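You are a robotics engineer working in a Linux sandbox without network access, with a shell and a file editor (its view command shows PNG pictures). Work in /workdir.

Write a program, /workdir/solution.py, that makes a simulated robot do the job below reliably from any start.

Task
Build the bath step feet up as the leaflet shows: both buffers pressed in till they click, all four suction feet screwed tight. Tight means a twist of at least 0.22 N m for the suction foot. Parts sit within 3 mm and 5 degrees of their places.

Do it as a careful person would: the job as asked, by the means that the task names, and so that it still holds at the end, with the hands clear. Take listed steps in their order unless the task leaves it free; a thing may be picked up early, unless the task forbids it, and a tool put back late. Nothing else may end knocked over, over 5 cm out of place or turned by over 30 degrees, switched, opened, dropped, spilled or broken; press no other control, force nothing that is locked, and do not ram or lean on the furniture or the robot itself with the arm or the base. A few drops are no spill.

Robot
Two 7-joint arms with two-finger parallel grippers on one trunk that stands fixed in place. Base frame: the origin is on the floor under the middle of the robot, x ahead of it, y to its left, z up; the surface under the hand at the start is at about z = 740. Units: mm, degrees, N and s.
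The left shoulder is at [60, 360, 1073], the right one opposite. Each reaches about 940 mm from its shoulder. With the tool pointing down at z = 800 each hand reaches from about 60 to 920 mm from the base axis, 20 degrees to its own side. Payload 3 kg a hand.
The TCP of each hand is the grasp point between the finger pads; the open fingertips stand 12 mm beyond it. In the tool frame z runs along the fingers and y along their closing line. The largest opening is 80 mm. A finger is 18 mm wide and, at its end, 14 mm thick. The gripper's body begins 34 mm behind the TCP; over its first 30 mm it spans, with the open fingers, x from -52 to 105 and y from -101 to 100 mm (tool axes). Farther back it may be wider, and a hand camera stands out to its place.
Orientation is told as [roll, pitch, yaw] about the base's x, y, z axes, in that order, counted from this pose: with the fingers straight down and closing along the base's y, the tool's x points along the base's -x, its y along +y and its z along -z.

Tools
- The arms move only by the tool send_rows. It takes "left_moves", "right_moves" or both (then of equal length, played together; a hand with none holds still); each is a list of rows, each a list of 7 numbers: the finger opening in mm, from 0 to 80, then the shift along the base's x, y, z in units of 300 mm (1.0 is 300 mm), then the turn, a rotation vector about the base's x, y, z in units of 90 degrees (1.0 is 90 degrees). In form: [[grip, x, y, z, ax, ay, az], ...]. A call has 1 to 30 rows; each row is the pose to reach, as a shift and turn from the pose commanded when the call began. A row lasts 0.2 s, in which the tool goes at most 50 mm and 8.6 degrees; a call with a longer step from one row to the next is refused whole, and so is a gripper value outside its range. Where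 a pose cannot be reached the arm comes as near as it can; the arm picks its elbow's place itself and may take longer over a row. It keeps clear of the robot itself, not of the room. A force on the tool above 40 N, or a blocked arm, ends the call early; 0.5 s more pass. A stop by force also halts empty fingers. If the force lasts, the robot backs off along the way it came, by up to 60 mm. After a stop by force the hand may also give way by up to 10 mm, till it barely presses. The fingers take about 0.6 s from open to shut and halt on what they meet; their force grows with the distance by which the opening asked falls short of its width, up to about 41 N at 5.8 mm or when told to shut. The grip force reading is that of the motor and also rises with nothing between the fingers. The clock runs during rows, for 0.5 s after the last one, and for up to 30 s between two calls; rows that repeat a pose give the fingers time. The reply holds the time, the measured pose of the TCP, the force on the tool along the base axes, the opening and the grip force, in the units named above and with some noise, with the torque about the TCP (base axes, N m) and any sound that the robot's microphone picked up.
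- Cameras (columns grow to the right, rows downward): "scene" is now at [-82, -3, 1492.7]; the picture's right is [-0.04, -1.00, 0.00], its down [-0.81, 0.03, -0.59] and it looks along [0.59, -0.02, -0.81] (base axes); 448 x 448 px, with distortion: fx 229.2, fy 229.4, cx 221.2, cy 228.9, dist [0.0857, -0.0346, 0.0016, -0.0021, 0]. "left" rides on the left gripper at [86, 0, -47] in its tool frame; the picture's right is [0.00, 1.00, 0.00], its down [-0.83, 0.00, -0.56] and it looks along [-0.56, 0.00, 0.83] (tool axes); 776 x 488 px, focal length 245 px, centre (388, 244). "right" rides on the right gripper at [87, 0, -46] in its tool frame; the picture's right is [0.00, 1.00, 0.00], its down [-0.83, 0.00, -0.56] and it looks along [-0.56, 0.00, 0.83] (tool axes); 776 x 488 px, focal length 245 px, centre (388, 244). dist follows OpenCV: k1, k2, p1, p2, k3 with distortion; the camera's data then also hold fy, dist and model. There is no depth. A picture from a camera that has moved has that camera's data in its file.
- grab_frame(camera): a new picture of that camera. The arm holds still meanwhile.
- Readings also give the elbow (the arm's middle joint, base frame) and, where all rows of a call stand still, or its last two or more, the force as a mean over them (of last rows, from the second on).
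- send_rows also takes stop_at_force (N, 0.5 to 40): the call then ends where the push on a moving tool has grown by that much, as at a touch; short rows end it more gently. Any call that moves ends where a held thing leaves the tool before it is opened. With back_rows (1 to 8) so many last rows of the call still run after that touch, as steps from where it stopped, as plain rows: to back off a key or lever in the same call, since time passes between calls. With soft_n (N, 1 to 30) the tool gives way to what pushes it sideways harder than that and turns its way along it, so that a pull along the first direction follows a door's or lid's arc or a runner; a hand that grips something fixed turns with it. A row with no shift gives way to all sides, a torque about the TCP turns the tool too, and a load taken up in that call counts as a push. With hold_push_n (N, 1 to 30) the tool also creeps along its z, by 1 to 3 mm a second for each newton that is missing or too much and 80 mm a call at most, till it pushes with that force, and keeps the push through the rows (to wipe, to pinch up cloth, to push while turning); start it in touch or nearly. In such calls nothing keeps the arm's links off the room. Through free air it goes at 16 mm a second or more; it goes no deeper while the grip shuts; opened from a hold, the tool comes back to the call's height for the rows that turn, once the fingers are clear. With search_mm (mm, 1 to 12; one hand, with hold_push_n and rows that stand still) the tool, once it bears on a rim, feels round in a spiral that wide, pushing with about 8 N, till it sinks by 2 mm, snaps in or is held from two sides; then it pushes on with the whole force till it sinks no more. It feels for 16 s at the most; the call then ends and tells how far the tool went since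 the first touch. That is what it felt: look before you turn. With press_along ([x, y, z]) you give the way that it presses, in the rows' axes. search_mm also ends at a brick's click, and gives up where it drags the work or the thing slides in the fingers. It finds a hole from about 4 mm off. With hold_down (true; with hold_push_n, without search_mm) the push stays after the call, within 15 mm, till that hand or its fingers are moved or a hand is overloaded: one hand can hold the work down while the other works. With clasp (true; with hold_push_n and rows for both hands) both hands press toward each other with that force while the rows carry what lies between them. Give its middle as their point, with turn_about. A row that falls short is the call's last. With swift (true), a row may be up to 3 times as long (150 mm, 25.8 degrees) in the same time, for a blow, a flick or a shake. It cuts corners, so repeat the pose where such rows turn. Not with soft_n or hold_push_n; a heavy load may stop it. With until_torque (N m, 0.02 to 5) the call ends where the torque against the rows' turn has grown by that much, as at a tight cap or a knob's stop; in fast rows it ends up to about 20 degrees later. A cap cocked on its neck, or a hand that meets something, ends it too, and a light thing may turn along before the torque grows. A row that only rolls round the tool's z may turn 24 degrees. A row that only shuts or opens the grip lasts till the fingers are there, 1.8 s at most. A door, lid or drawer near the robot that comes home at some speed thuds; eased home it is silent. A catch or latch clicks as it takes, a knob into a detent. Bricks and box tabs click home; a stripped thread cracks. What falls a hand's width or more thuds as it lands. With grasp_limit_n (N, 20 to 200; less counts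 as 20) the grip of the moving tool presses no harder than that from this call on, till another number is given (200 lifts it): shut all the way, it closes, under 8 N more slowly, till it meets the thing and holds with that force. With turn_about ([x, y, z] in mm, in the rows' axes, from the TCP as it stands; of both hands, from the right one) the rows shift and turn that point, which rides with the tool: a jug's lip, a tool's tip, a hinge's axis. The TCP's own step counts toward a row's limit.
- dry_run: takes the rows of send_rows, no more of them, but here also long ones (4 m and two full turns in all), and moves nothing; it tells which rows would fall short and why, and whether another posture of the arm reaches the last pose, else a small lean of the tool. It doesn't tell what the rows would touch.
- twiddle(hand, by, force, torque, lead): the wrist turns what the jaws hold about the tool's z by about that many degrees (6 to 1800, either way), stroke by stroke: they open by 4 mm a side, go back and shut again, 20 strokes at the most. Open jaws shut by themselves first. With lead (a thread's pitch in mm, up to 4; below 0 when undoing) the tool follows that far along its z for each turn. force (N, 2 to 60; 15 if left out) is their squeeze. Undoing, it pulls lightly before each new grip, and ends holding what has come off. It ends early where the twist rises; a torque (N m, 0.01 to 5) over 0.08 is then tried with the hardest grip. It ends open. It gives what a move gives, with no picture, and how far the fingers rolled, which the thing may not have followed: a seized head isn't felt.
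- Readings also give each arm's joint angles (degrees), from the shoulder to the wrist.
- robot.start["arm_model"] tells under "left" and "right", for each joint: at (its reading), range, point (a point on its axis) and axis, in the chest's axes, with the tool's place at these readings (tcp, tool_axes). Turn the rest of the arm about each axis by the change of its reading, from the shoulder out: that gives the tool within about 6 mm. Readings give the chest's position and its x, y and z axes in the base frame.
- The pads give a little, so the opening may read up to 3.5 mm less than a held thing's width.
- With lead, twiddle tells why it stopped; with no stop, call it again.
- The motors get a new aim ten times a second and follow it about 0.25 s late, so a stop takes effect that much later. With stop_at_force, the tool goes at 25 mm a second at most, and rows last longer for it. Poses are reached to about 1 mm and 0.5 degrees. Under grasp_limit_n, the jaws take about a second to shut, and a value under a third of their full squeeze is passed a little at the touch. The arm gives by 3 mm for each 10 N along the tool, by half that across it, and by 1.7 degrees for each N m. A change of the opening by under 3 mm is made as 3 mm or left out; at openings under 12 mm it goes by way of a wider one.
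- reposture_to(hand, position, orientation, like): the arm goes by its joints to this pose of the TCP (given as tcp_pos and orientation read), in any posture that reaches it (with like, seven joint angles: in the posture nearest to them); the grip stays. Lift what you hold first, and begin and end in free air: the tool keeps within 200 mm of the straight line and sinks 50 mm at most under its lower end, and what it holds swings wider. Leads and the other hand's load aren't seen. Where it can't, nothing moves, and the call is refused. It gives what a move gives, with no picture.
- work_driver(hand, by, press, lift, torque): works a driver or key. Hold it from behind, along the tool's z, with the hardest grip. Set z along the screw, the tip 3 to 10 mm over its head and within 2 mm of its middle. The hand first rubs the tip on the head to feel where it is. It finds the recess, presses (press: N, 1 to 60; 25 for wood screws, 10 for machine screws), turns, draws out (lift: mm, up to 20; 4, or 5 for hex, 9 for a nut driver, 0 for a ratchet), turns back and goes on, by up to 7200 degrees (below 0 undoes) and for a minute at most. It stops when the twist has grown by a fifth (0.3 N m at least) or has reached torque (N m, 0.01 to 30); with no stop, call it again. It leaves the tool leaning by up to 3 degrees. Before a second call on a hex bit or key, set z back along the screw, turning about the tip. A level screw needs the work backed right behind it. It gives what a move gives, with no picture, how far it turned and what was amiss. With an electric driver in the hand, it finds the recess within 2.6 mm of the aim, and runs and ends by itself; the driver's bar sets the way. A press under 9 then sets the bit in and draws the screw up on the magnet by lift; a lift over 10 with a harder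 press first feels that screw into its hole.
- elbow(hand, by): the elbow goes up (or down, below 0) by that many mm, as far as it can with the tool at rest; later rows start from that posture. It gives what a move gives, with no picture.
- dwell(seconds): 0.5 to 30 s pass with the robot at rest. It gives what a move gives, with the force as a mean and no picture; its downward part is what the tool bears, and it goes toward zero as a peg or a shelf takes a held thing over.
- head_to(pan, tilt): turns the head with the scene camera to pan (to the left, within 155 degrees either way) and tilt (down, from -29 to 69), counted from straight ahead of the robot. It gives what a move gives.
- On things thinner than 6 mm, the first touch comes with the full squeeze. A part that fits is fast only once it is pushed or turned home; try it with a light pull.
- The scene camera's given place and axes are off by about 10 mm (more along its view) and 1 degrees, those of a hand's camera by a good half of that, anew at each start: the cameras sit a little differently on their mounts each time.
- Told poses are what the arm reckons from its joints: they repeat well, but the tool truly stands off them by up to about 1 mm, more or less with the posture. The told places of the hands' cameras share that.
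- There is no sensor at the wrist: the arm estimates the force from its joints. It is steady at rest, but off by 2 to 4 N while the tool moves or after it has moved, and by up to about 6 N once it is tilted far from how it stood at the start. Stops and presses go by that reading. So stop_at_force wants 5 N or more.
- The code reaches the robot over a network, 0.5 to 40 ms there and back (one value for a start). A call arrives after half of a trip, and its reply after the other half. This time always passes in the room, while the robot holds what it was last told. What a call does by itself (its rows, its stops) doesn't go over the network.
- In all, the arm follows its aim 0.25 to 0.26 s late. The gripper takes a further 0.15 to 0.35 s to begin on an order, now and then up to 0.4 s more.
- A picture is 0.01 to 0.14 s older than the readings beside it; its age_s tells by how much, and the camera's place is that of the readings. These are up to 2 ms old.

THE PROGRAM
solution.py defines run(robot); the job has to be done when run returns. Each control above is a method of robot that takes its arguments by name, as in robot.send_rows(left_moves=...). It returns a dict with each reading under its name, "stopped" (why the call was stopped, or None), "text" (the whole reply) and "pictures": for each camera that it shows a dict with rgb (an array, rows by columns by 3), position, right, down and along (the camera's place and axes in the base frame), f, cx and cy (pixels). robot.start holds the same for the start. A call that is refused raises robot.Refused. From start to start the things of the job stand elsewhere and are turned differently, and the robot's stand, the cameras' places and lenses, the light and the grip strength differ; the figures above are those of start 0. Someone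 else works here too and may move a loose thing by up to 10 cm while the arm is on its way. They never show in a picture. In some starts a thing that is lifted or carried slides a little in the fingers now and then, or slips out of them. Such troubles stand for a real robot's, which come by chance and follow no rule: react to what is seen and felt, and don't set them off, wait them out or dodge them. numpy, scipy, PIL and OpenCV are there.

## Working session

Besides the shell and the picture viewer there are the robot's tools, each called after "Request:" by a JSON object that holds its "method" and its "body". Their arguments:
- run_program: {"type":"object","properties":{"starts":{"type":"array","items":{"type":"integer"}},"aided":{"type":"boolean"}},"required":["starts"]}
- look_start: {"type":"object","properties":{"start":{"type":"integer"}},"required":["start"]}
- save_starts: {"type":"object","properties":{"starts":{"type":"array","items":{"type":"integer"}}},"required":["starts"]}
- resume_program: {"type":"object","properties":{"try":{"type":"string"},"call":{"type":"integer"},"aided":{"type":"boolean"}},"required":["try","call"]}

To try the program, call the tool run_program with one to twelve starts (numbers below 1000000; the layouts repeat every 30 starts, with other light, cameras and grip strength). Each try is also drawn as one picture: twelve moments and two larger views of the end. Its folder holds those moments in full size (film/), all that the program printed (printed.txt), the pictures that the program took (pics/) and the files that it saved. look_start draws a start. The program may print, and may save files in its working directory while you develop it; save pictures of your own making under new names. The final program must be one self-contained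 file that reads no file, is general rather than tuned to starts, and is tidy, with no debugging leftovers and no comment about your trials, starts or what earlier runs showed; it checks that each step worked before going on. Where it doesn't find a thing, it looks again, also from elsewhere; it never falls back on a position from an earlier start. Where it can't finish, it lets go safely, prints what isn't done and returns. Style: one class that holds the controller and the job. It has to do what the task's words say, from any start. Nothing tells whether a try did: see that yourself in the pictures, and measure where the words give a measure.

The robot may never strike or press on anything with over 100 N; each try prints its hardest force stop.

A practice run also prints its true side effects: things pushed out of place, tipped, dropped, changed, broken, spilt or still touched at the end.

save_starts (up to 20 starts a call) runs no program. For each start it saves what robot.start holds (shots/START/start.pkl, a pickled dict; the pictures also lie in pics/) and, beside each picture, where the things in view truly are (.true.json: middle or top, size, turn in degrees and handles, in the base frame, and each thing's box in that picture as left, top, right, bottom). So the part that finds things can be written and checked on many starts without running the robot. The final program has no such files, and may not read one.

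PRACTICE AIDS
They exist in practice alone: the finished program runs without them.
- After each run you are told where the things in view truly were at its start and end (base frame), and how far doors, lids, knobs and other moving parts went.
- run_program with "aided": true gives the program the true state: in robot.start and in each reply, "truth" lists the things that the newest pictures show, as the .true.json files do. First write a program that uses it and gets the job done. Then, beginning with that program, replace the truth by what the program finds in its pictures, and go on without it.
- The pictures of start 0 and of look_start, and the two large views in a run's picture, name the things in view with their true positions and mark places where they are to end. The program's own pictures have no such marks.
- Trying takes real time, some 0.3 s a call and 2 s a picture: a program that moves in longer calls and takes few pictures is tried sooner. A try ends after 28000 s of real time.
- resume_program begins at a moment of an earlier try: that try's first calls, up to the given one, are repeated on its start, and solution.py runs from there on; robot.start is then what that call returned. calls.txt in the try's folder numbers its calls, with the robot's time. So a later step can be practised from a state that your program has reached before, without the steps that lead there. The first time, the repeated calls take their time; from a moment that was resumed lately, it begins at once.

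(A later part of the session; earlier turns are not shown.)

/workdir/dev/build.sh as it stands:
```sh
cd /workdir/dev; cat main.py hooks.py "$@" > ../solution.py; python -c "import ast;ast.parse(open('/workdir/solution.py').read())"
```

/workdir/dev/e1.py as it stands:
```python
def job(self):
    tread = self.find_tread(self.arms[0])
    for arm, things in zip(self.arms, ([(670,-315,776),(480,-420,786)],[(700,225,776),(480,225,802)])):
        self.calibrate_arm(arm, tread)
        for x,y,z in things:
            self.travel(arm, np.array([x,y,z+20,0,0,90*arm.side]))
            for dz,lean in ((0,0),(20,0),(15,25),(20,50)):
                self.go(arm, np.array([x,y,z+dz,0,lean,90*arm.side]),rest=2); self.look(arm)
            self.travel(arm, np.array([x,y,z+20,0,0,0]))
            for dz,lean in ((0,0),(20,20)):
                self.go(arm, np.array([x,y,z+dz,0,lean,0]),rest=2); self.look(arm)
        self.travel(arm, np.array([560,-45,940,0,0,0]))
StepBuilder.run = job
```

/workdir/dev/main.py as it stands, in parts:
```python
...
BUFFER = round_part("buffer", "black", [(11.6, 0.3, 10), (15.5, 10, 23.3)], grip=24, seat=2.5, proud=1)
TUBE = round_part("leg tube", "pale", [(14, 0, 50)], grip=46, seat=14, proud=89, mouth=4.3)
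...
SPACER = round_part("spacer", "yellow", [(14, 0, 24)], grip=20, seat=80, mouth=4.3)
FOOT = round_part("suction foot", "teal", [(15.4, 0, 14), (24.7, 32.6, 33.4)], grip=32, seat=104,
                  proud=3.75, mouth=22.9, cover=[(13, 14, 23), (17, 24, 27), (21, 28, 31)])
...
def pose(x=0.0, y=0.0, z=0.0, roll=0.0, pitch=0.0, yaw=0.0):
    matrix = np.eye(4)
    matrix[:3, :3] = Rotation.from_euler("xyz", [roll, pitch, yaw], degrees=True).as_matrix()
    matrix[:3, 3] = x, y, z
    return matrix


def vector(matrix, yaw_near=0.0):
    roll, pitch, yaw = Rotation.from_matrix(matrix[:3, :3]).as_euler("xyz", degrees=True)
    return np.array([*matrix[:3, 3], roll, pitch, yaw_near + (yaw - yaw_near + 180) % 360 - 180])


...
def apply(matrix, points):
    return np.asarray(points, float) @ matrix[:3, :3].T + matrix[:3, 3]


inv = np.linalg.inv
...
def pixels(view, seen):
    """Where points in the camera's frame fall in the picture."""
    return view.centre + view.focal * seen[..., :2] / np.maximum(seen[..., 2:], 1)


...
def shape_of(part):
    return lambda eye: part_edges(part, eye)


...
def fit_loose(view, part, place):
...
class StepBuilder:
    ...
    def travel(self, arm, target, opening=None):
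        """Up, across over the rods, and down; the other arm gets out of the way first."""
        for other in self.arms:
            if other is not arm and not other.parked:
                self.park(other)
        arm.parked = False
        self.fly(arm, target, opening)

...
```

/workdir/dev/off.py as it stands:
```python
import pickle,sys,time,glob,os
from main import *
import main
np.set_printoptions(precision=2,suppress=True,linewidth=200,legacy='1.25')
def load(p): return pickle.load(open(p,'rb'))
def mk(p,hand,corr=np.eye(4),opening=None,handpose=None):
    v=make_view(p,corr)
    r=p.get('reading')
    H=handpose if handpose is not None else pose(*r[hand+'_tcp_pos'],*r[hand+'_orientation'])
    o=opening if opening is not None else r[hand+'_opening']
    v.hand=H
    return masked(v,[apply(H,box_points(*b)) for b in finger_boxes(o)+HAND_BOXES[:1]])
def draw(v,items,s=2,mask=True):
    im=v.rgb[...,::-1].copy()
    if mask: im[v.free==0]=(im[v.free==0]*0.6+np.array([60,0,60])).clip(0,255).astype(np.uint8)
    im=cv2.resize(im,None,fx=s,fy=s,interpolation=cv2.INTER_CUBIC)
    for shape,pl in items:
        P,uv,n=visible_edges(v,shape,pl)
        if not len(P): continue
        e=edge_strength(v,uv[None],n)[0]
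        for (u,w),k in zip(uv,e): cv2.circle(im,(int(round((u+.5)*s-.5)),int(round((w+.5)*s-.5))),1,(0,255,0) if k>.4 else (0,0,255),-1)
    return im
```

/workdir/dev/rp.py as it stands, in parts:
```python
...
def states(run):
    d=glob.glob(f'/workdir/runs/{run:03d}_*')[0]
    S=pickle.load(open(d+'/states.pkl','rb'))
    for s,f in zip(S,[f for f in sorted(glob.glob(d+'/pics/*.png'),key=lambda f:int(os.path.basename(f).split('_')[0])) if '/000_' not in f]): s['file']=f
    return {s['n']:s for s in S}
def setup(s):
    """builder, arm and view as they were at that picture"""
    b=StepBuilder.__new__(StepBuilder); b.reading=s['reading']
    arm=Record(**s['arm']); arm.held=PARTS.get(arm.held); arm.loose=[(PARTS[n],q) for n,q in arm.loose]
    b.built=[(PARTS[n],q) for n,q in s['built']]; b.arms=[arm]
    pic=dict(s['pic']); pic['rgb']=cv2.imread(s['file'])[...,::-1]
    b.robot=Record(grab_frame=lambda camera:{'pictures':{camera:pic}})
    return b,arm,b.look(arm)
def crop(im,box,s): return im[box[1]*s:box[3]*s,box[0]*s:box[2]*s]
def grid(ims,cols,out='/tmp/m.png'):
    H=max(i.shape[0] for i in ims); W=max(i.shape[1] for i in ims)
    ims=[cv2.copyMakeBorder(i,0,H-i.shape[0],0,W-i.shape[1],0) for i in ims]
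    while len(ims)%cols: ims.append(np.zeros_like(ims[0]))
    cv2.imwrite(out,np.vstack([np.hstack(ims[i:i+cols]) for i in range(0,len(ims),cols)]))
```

Request:
{"method": "run_program", "body": {"starts": [2,3], "aided": true}}

```text
start 2: the program ran to its end; ended at 39 s after 22 calls; force stops 1, the hardest at 73 N; side effects: none; picture: runs/016_start2/film.png
truly, at the start (base frame, mm): leg tube middle [480.0, 160.0, 777.0], turned -90.0 degrees; spacer middle [630.0, 160.0, 764.0], turned -90.0 degrees; leg tube middle [480.0, 225.0, 777.0], turned -90.0 degrees; spacer middle [630.0, 225.0, 764.0], turned -90.0 degrees; leg tube middle [550.0, 160.0, 777.0], turned -90.0 degrees; spacer middle [700.0, 160.0, 764.0], turned -90.0 degrees; leg tube middle [550.0, 225.0, 777.0], turned -90.0 degrees; spacer middle [700.0, 225.0, 764.0], turned -90.0 degrees; long brace middle [595.0, 353.0, 766.0], turned 0.0 degrees; cross brace middle [650.0, -377.0, 766.0], turned 0.0 degrees; long brace middle [595.0, 287.0, 766.0], turned 0.0 degrees; cross brace middle [650.0, -443.0, 766.0], turned 0.0 degrees; suction foot middle [480.0, -250.0, 769.0], turned -90.0 degrees; suction foot middle [480.0, -335.0, 769.0], turned -90.0 degrees; suction foot middle [570.0, -250.0, 769.0], turned -90.0 degrees; suction foot middle [480.0, -420.0, 769.0], turned -90.0 degrees
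truly, at the end (base frame, mm): leg tube middle [480.0, 160.0, 777.0], turned -90.0 degrees; spacer middle [630.0, 160.0, 764.0], turned -90.0 degrees; leg tube middle [480.0, 225.0, 777.0], turned -90.0 degrees; spacer middle [630.0, 225.0, 764.0], turned -90.0 degrees; leg tube middle [550.0, 160.0, 777.0], turned -90.0 degrees; spacer middle [700.0, 160.0, 764.0], turned -90.0 degrees; leg tube middle [550.0, 225.0, 777.0], turned -90.0 degrees; spacer middle [700.0, 225.0, 764.0], turned -90.0 degrees; long brace middle [595.0, 353.0, 766.0], turned 0.0 degrees; cross brace middle [650.0, -377.0, 766.0], turned 0.0 degrees; long brace middle [595.0, 287.0, 766.0], turned 0.0 degrees; cross brace middle [650.0, -443.0, 766.0], turned 0.0 degrees; suction foot middle [480.0, -250.0, 769.0], turned -90.0 degrees; suction foot middle [480.0, -335.0, 769.0], turned -90.0 degrees; suction foot middle [570.0, -250.0, 769.0], turned -90.0 degrees; suction foot middle [480.0, -420.0, 769.0], turned -90.0 degrees
  #1 t2.0 park<travel l [519.6 479.8 1009.6] [-0.1 0.0 0.1] F[0.2 0.2 -2.6] T[0.06 -0.01 -0.14] o79.9
  #2 t4.0 travel<find_tread r [571.1 2.3 979.9] [-0.1 0.1 0.0] F[1.9 0.3 -0.3] T[-0.04 0.18 0.04] o79.9
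  #3 PIC 1 find_tread<job
  #4 t8.1 travel<calibrate_arm r [562.2 -39.5 931.4] [0.0 0.0 -80.0] F[2.0 0.1 -0.1] T[0.12 0.25 0.05] o79.9
  #5 PIC 2 calibrate_arm<job
  #6 t12.6 travel<calibrate_arm r [592.2 -40.2 946.9] [0.2 32.1 0.1] F[1.0 -0.5 0.0] T[-0.05 0.04 -0.07] o79.9
  #7 PIC 3 calibrate_arm<job
  #8 t17.6 travel<calibrate_arm r [562.1 -39.1 931.6] [-0.3 0.1 80.0] F[0.3 -0.4 1.0] T[0.13 0.0 0.01] o79.9
  #9 PIC 4 calibrate_arm<job
  #10 t21.8 travel<calibrate_arm r [502.8 -39.5 947.0] [0.1 -15.0 -0.2] F[1.3 -1.0 0.9] T[0.15 0.2 0.18] o79.9
  #11 PIC 5 calibrate_arm<job
* calibrate_arm ('right', array([-5.35,  0.16, -6.72, -0.15, -0.01, -0.53]), array([559.86, -45.42, 752.99,   0.  ,   0.  ,   0.11])) cpu5.7
  #12 t27.1 travel<job r [670.3 -314.9 796.1] [-0.1 -0.1 -89.9] F[0.6 0.2 0.0] T[0.04 0.11 -0.03] o79.9
  #13 t28.2 job<run r [669.6 -314.8 775.5] [-0.1 -0.1 -89.9] F[0.5 -0.7 1.1] T[0.1 0.0 0.11] o79.9
  #14 PIC 6 job<run
  #15 t29.4 job<run r [669.7 -315.0 796.0] [-0.1 -0.1 -89.9] F[2.0 -0.1 0.6] T[0.15 0.16 0.14] o79.9
  #16 PIC 7 job<run
  #17 t31.2 job<run r [669.7 -315.2 791.1] [0.0 24.8 -89.9] F[0.8 -1.1 -0.7] T[0.18 0.03 0.1] o79.9
  #18 PIC 8 job<run
  #19 t33.0 job<run r [670.1 -315.7 796.0] [-0.1 50.0 -90.2] F[-0.3 -2.0 -0.3] T[0.06 0.05 -0.18] o79.9
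  #20 PIC 9 job<run
  #21 t38.0 travel<job r [669.9 -315.3 795.7] [0.1 0.0 -0.1] F[0.6 -0.4 0.5] T[0.11 0.08 0.12] o79.9
  #22 t38.9 job<run r [669.2 -315.8 786.4] [0.4 0.1 0.0] F[-0.3 -0.7 1.9] T[0.2 0.19 0.23] o79.9 stopped in row 2 (right hand): the force on the tool passed its limit at 73 N (the readings are from after the stop)
Traceback (most recent call last):
  File "solution.py", line 927, in run
    try: spy.b.run()
         ~~~~~~~~~^^
  File "solution.py", line 941, in job
    self.go(arm, np.array([x,y,z+dz,0,lean,0]),rest=2); self.look(arm)
    ~~~~~~~^^^^^^^^^^^^^^^^^^^^^^^^^^^^^^^^^^^^^^^^^^^
  File "solution.py", line 523, in go
    raise RuntimeError(f"the {arm.name} hand did not get to where it was sent")
RuntimeError: the right hand did not get to where it was sent
BUILT 0 clock 38.9

start 3: the program ran to its end; ended at 40 s after 22 calls; force stops 1, the hardest at 48 N; side effects: none; picture: runs/016_start3/film.png
truly, at the start (base frame, mm): leg tube middle [480.0, 160.0, 777.0], turned -90.0 degrees; spacer middle [630.0, 160.0, 764.0], turned -90.0 degrees; leg tube middle [480.0, 225.0, 777.0], turned -90.0 degrees; spacer middle [630.0, 225.0, 764.0], turned -90.0 degrees; leg tube middle [550.0, 160.0, 777.0], turned -90.0 degrees; spacer middle [700.0, 160.0, 764.0], turned -90.0 degrees; leg tube middle [550.0, 225.0, 777.0], turned -90.0 degrees; spacer middle [700.0, 225.0, 764.0], turned -90.0 degrees; long brace middle [595.0, 353.0, 766.0], turned 0.0 degrees; cross brace middle [650.0, -377.0, 766.0], turned 0.0 degrees; long brace middle [595.0, 287.0, 766.0], turned 0.0 degrees; cross brace middle [650.0, -443.0, 766.0], turned 0.0 degrees; suction foot middle [480.0, -250.0, 769.0], turned -90.0 degrees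; suction foot middle [480.0, -335.0, 769.0], turned -90.0 degrees; suction foot middle [570.0, -250.0, 769.0], turned -90.0 degrees; suction foot middle [480.0, -420.0, 769.0], turned -90.0 degrees
truly, at the end (base frame, mm): leg tube middle [480.0, 160.0, 777.0], turned -90.0 degrees; spacer middle [630.0, 160.0, 764.0], turned -90.0 degrees; leg tube middle [480.0, 225.0, 777.0], turned -90.0 degrees; spacer middle [630.0, 225.0, 764.0], turned -90.0 degrees; leg tube middle [550.0, 160.0, 777.0], turned -90.0 degrees; spacer middle [700.0, 160.0, 764.0], turned -90.0 degrees; leg tube middle [550.0, 225.0, 777.0], turned -90.0 degrees; spacer middle [700.0, 225.0, 764.0], turned -90.0 degrees; long brace middle [595.0, 353.0, 766.0], turned 0.0 degrees; cross brace middle [650.0, -377.0, 766.0], turned 0.0 degrees; long brace middle [595.0, 287.0, 766.0], turned 0.0 degrees; cross brace middle [650.0, -443.0, 766.0], turned 0.0 degrees; suction foot middle [480.0, -250.0, 769.0], turned -90.0 degrees; suction foot middle [480.0, -335.0, 769.0], turned -90.0 degrees; suction foot middle [570.0, -250.0, 769.0], turned -90.0 degrees; suction foot middle [480.0, -420.0, 769.0], turned -90.0 degrees
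  #1 t1.9 park<travel l [520.0 480.2 1010.4] [-0.1 0.0 0.1] F[1.6 -0.3 -0.4] T[-0.08 0.15 0.1] o80.0
  #2 t3.9 travel<find_tread r [515.2 -24.9 979.7] [-0.1 0.0 0.1] F[-0.6 1.0 0.2] T[-0.1 -0.39 0.17] o80.0
  #3 PIC 1 find_tread<job
  #4 t8.6 travel<calibrate_arm r [566.0 -46.2 939.8] [-0.1 -0.2 -80.0] F[-1.6 1.3 1.0] T[-0.2 -0.13 0.04] o80.0
  #5 PIC 2 calibrate_arm<job
  #6 t12.9 travel<calibrate_arm r [595.9 -46.7 954.2] [0.2 32.2 0.2] F[-2.2 -1.4 1.3] T[0.29 -0.35 -0.22] o80.0
  #7 PIC 3 calibrate_arm<job
  #8 t17.9 travel<calibrate_arm r [566.1 -46.7 939.4] [0.1 0.1 79.9] F[-0.1 0.5 0.9] T[-0.07 -0.31 0.25] o80.0
  #9 PIC 4 calibrate_arm<job
  #10 t22.2 travel<calibrate_arm r [506.2 -46.5 954.3] [-0.1 -15.1 -0.1] F[-0.2 1.7 -1.2] T[-0.16 -0.17 -0.02] o80.0
  #11 PIC 5 calibrate_arm<job
* calibrate_arm ('right', array([ 2.25, -2.35, -1.95,  0.72, -0.05, -0.37]), array([559.97, -44.62, 753.23,   0.  ,   0.  ,  -0.04])) cpu6.4
  #12 t28.1 travel<job r [669.4 -315.1 795.9] [0.0 -0.1 -89.8] F[-1.2 0.8 -0.1] T[-0.06 -0.33 0.15] o80.0
  #13 t29.2 job<run r [669.5 -315.1 776.0] [0.0 -0.1 -89.8] F[-1.8 0.2 -0.4] T[0.03 -0.29 0.07] o80.0
  #14 PIC 6 job<run
  #15 t30.4 job<run r [670.4 -315.4 796.5] [0.0 0.0 -89.8] F[-1.2 0.9 -1.0] T[-0.2 -0.32 -0.01] o80.0
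  #16 PIC 7 job<run
  #17 t32.2 job<run r [669.6 -315.0 791.4] [0.1 24.7 -90.0] F[-2.0 0.7 -1.5] T[0.02 -0.42 0.16] o80.0
  #18 PIC 8 job<run
  #19 t34.0 job<run r [669.9 -315.3 796.1] [0.1 49.8 -89.7] F[-2.1 2.4 -1.9] T[0.28 -0.12 0.08] o80.0
  #20 PIC 9 job<run
  #21 t38.9 travel<job r [669.7 -315.0 795.6] [-0.1 0.0 0.2] F[-1.5 -0.1 0.4] T[0.02 -0.25 0.04] o80.0
  #22 t39.8 job<run r [669.2 -314.5 788.0] [0.1 0.0 0.3] F[-0.1 1.3 1.8] T[-0.11 -0.18 0.0] o80.0 stopped in row 2 (right hand): the force on the tool passed its limit at 48 N (the readings are from after the stop)
Traceback (most recent call last):
  File "solution.py", line 927, in run
    try: spy.b.run()
         ~~~~~~~~~^^
  File "solution.py", line 941, in job
    self.go(arm, np.array([x,y,z+dz,0,lean,0]),rest=2); self.look(arm)
    ~~~~~~~^^^^^^^^^^^^^^^^^^^^^^^^^^^^^^^^^^^^^^^^^^^
  File "solution.py", line 523, in go
    raise RuntimeError(f"the {arm.name} hand did not get to where it was sent")
RuntimeError: the right hand did not get to where it was sent
BUILT 0 clock 39.8
```

```bash
cd /workdir; grep -h "^\*\|BUILT" runs/01[67]*/printed.txt
```

```text
* calibrate_arm ('right', array([-5.35,  0.16, -6.72, -0.15, -0.01, -0.53]), array([559.86, -45.42, 752.99,   0.  ,   0.  ,   0.11])) cpu5.7
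BUILT 0 clock 38.9
* calibrate_arm ('right', array([ 2.25, -2.35, -1.95,  0.72, -0.05, -0.37]), array([559.97, -44.62, 753.23,   0.  ,   0.  ,  -0.04])) cpu6.4
BUILT 0 clock 39.8
```

```bash
cd /workdir/dev; python - <<'E'
s=open('e1.py').read()
a=s.index("            self.travel(arm, np.array([x,y,z+20,0,0,0]))"); b=s.index("        self.travel(arm, np.array([560,-45,940")
s=s[:a]+s[b:]
s=s.replace("np.array([x,y,z+20,0,0,90*arm.side]))","np.array([x,y,z+20,0,0,90*arm.side]),opening=66)").replace("np.array([x,y,z+dz,0,lean,90*arm.side]),rest=2)","np.array([x,y,z+dz,0,lean,90*arm.side]),rest=2,pace=8)")
s=s.replace("(700,225,776),(480,225,802)","(700,225,779),(480,225,804)")
s=s.replace("(670,-315,776)","(670,-315,779)").replace("np.array([560,-45,940,0,0,0]))","np.array([560,-45,940,0,0,0]),opening=80)")
s=s.replace("(0,0),(20,0)","(14 if z==804 else 0,0),(30,0)")
open('e1.py','w').write(s)
E
sh build.sh e1.py
```

```text
(no output)
```

Request:
{"method": "run_program", "body": {"starts": [2], "aided": true}}

```text
start 2: the program ran to its end; ended at 95 s after 58 calls; force stops 0; side effects: none; picture: runs/017_start2/film.png
truly, at the start (base frame, mm): leg tube middle [480.0, 160.0, 777.0], turned -90.0 degrees; spacer middle [630.0, 160.0, 764.0], turned -90.0 degrees; leg tube middle [480.0, 225.0, 777.0], turned -90.0 degrees; spacer middle [630.0, 225.0, 764.0], turned -90.0 degrees; leg tube middle [550.0, 160.0, 777.0], turned -90.0 degrees; spacer middle [700.0, 160.0, 764.0], turned -90.0 degrees; leg tube middle [550.0, 225.0, 777.0], turned -90.0 degrees; spacer middle [700.0, 225.0, 764.0], turned -90.0 degrees; long brace middle [595.0, 353.0, 766.0], turned 0.0 degrees; cross brace middle [650.0, -377.0, 766.0], turned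 0.0 degrees; long brace middle [595.0, 287.0, 766.0], turned 0.0 degrees; cross brace middle [650.0, -443.0, 766.0], turned 0.0 degrees; suction foot middle [480.0, -250.0, 769.0], turned -90.0 degrees; suction foot middle [480.0, -335.0, 769.0], turned -90.0 degrees; suction foot middle [570.0, -250.0, 769.0], turned -90.0 degrees; suction foot middle [480.0, -420.0, 769.0], turned -90.0 degrees
truly, at the end (base frame, mm): leg tube middle [480.0, 160.0, 777.0], turned -90.0 degrees; spacer middle [630.0, 160.0, 764.0], turned -90.0 degrees; leg tube middle [480.0, 225.0, 777.0], turned -90.0 degrees; spacer middle [630.0, 225.0, 764.0], turned -90.0 degrees; leg tube middle [550.0, 160.0, 777.0], turned -90.0 degrees; spacer middle [700.0, 160.0, 764.0], turned -90.0 degrees; leg tube middle [550.0, 225.0, 777.0], turned -90.0 degrees; spacer middle [700.0, 225.0, 764.0], turned -90.0 degrees; long brace middle [595.0, 353.0, 766.0], turned 0.0 degrees; cross brace middle [650.0, -377.0, 766.0], turned 0.0 degrees; long brace middle [595.0, 287.0, 766.0], turned 0.0 degrees; cross brace middle [650.0, -443.0, 766.0], turned 0.0 degrees; suction foot middle [480.0, -250.0, 769.0], turned -90.0 degrees; suction foot middle [480.0, -335.0, 769.0], turned -90.0 degrees; suction foot middle [570.0, -250.0, 769.0], turned -90.0 degrees; suction foot middle [480.0, -420.0, 769.0], turned -90.0 degrees
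.08 0.1 0.0] o65.9
  #25 PIC 11 job<run
  #26 t42.9 job<run r [480.2 -420.3 801.2] [-0.1 25.1 -89.9] F[1.7 -0.7 0.7] T[0.03 0.11 -0.01] o65.9
  #27 PIC 12 job<run
  #28 t44.7 job<run r [480.2 -420.1 806.4] [-0.3 49.9 -90.0] F[-0.6 -1.7 -0.2] T[0.03 -0.07 -0.22] o65.9
  #29 PIC 13 job<run
  #30 t49.1 travel<job r [560.1 -45.0 940.1] [0.1 0.2 0.0] F[1.1 -0.2 0.6] T[0.02 0.11 0.06] o79.9
  #31 t53.0 park<travel r [520.6 -524.7 1009.8] [-0.1 0.0 0.1] F[0.9 1.4 1.3] T[-0.06 0.1 0.03] o79.9
  #32 t56.3 travel<calibrate_arm l [562.7 -39.5 931.8] [0.2 -0.1 -79.9] F[-0.2 0.6 0.4] T[-0.07 -0.08 -0.2] o79.9
  #33 PIC 14 calibrate_arm<job
  #34 t60.5 travel<calibrate_arm l [592.2 -39.7 946.9] [0.0 32.0 0.0] F[-0.2 0.0 -1.0] T[-0.09 0.05 -0.21] o79.9
  #35 PIC 15 calibrate_arm<job
  #36 t65.0 travel<calibrate_arm l [562.4 -39.6 931.1] [-0.2 -0.1 80.0] F[0.1 2.8 1.2] T[-0.38 0.0 -0.01] o79.9
  #37 PIC 16 calibrate_arm<job
  #38 t69.2 travel<calibrate_arm l [502.6 -39.8 946.4] [0.0 -15.1 -0.1] F[0.6 1.4 -1.5] T[-0.08 0.02 -0.14] o79.9
  #39 PIC 17 calibrate_arm<job
* calibrate_arm ('left', array([ 4.4 , -8.37, -7.59, -0.01,  0.47,  0.14]), array([560.85, -43.83, 751.42,   0.  ,   0.  ,   0.14])) cpu4.7
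  #40 t74.3 travel<job l [700.1 225.1 799.3] [-0.1 0.0 89.9] F[0.2 3.3 0.6] T[-0.29 0.09 -0.16] o65.9
  #41 t75.8 job<run l [700.6 224.5 779.4] [-0.1 0.0 89.9] F[0.0 1.2 1.5] T[-0.08 -0.03 -0.13] o65.9
  #42 PIC 18 job<run
  #43 t77.6 job<run l [700.3 224.4 808.8] [-0.1 0.0 89.9] F[1.1 0.5 -0.8] T[-0.03 0.11 -0.24] o65.9
  #44 PIC 19 job<run
  #45 t79.4 job<run l [700.6 224.7 793.6] [0.2 24.9 90.0] F[0.7 -0.3 -2.2] T[-0.18 0.12 -0.3] o65.9
  #46 PIC 20 job<run
  #47 t81.2 job<run l [700.4 224.5 798.9] [0.0 50.1 89.9] F[1.5 2.2 -1.0] T[-0.16 0.31 -0.38] o65.9
  #48 PIC 21 job<run
  #49 t84.8 travel<job l [479.4 224.6 823.8] [-0.3 0.0 90.1] F[-0.2 2.4 -0.2] T[-0.27 0.11 -0.18] o65.9
  #50 t85.9 job<run l [479.6 225.1 818.0] [-0.3 0.0 90.1] F[0.5 1.4 0.8] T[-0.19 0.13 -0.03] o65.9
  #51 PIC 22 job<run
  #52 t87.3 job<run l [479.7 225.0 834.0] [-0.3 0.0 90.2] F[1.4 0.6 -1.9] T[-0.01 0.2 -0.26] o65.9
  #53 PIC 23 job<run
  #54 t89.1 job<run l [479.8 224.8 818.5] [0.1 24.8 89.9] F[1.6 2.9 -0.7] T[-0.47 0.24 -0.25] o65.9
  #55 PIC 24 job<run
  #56 t90.9 job<run l [480.1 224.9 824.3] [0.0 50.2 89.9] F[1.8 1.9 -0.7] T[-0.28 0.17 -0.56] o65.9
  #57 PIC 25 job<run
  #58 t95.1 travel<job l [559.5 -45.5 939.7] [0.1 -0.1 0.1] F[-1.1 2.0 -0.6] T[-0.15 0.0 -0.09] o79.9
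BUILT 0 clock 95.1
```

```bash
cd /workdir/dev; cat > t5.py <<'E'
from rp import *
S=states(17); ims=[]
for part,ns,xy in ((BUFFER,(14,18,20),(670,-315)),(FOOT,(23,27,29),(480,-420)),(SPACER,(42,46,48),(700,225)),(TUBE,(51,55,57),(480,225))):
    for n in ns:
        b,arm,v=setup(S[n])
        pl,sup=fit_loose(v,part,pose(*xy,arm.tread[2,3])); print(part.name,n,vector(pl)[:3],round(sup,2))
        v.rgb=(255*(v.rgb/255.)**.6).astype(np.uint8)
        c=pixels(v,apply(inv(v.camera)@pl,[0,0,part.height*.6])).astype(int); w=75 if part is FOOT else 66
        im=crop(draw(v,[(shape_of(part),pl)],3,False),(c[0]-w,c[1]-w,c[0]+w,c[1]+w),3); ims.append(im)
grid(ims,4)
E
python t5.py
```

```text
buffer 14 [ 669.96 -314.93  753.24] 0.36
buffer 18 [ 669.9  -315.01  753.24] 0.66
buffer 20 [ 669.95 -315.31  753.24] 0.78
suction foot 23 [ 480.08 -420.4   753.24] 0.45
suction foot 27 [ 480.2  -420.25  753.24] 0.55
suction foot 29 [ 479.76 -420.35  753.24] 0.44
spacer 42 [700.26 226.36 751.42] 0.52
spacer 46 [700.09 225.75 751.42] 0.57
spacer 48 [700.14 225.83 751.42] 0.63
leg tube 51 [480.31 225.85 751.42] 0.37
leg tube 55 [480.15 225.65 751.42] 0.42
leg tube 57 [480.34 226.25 751.42] 0.26
```

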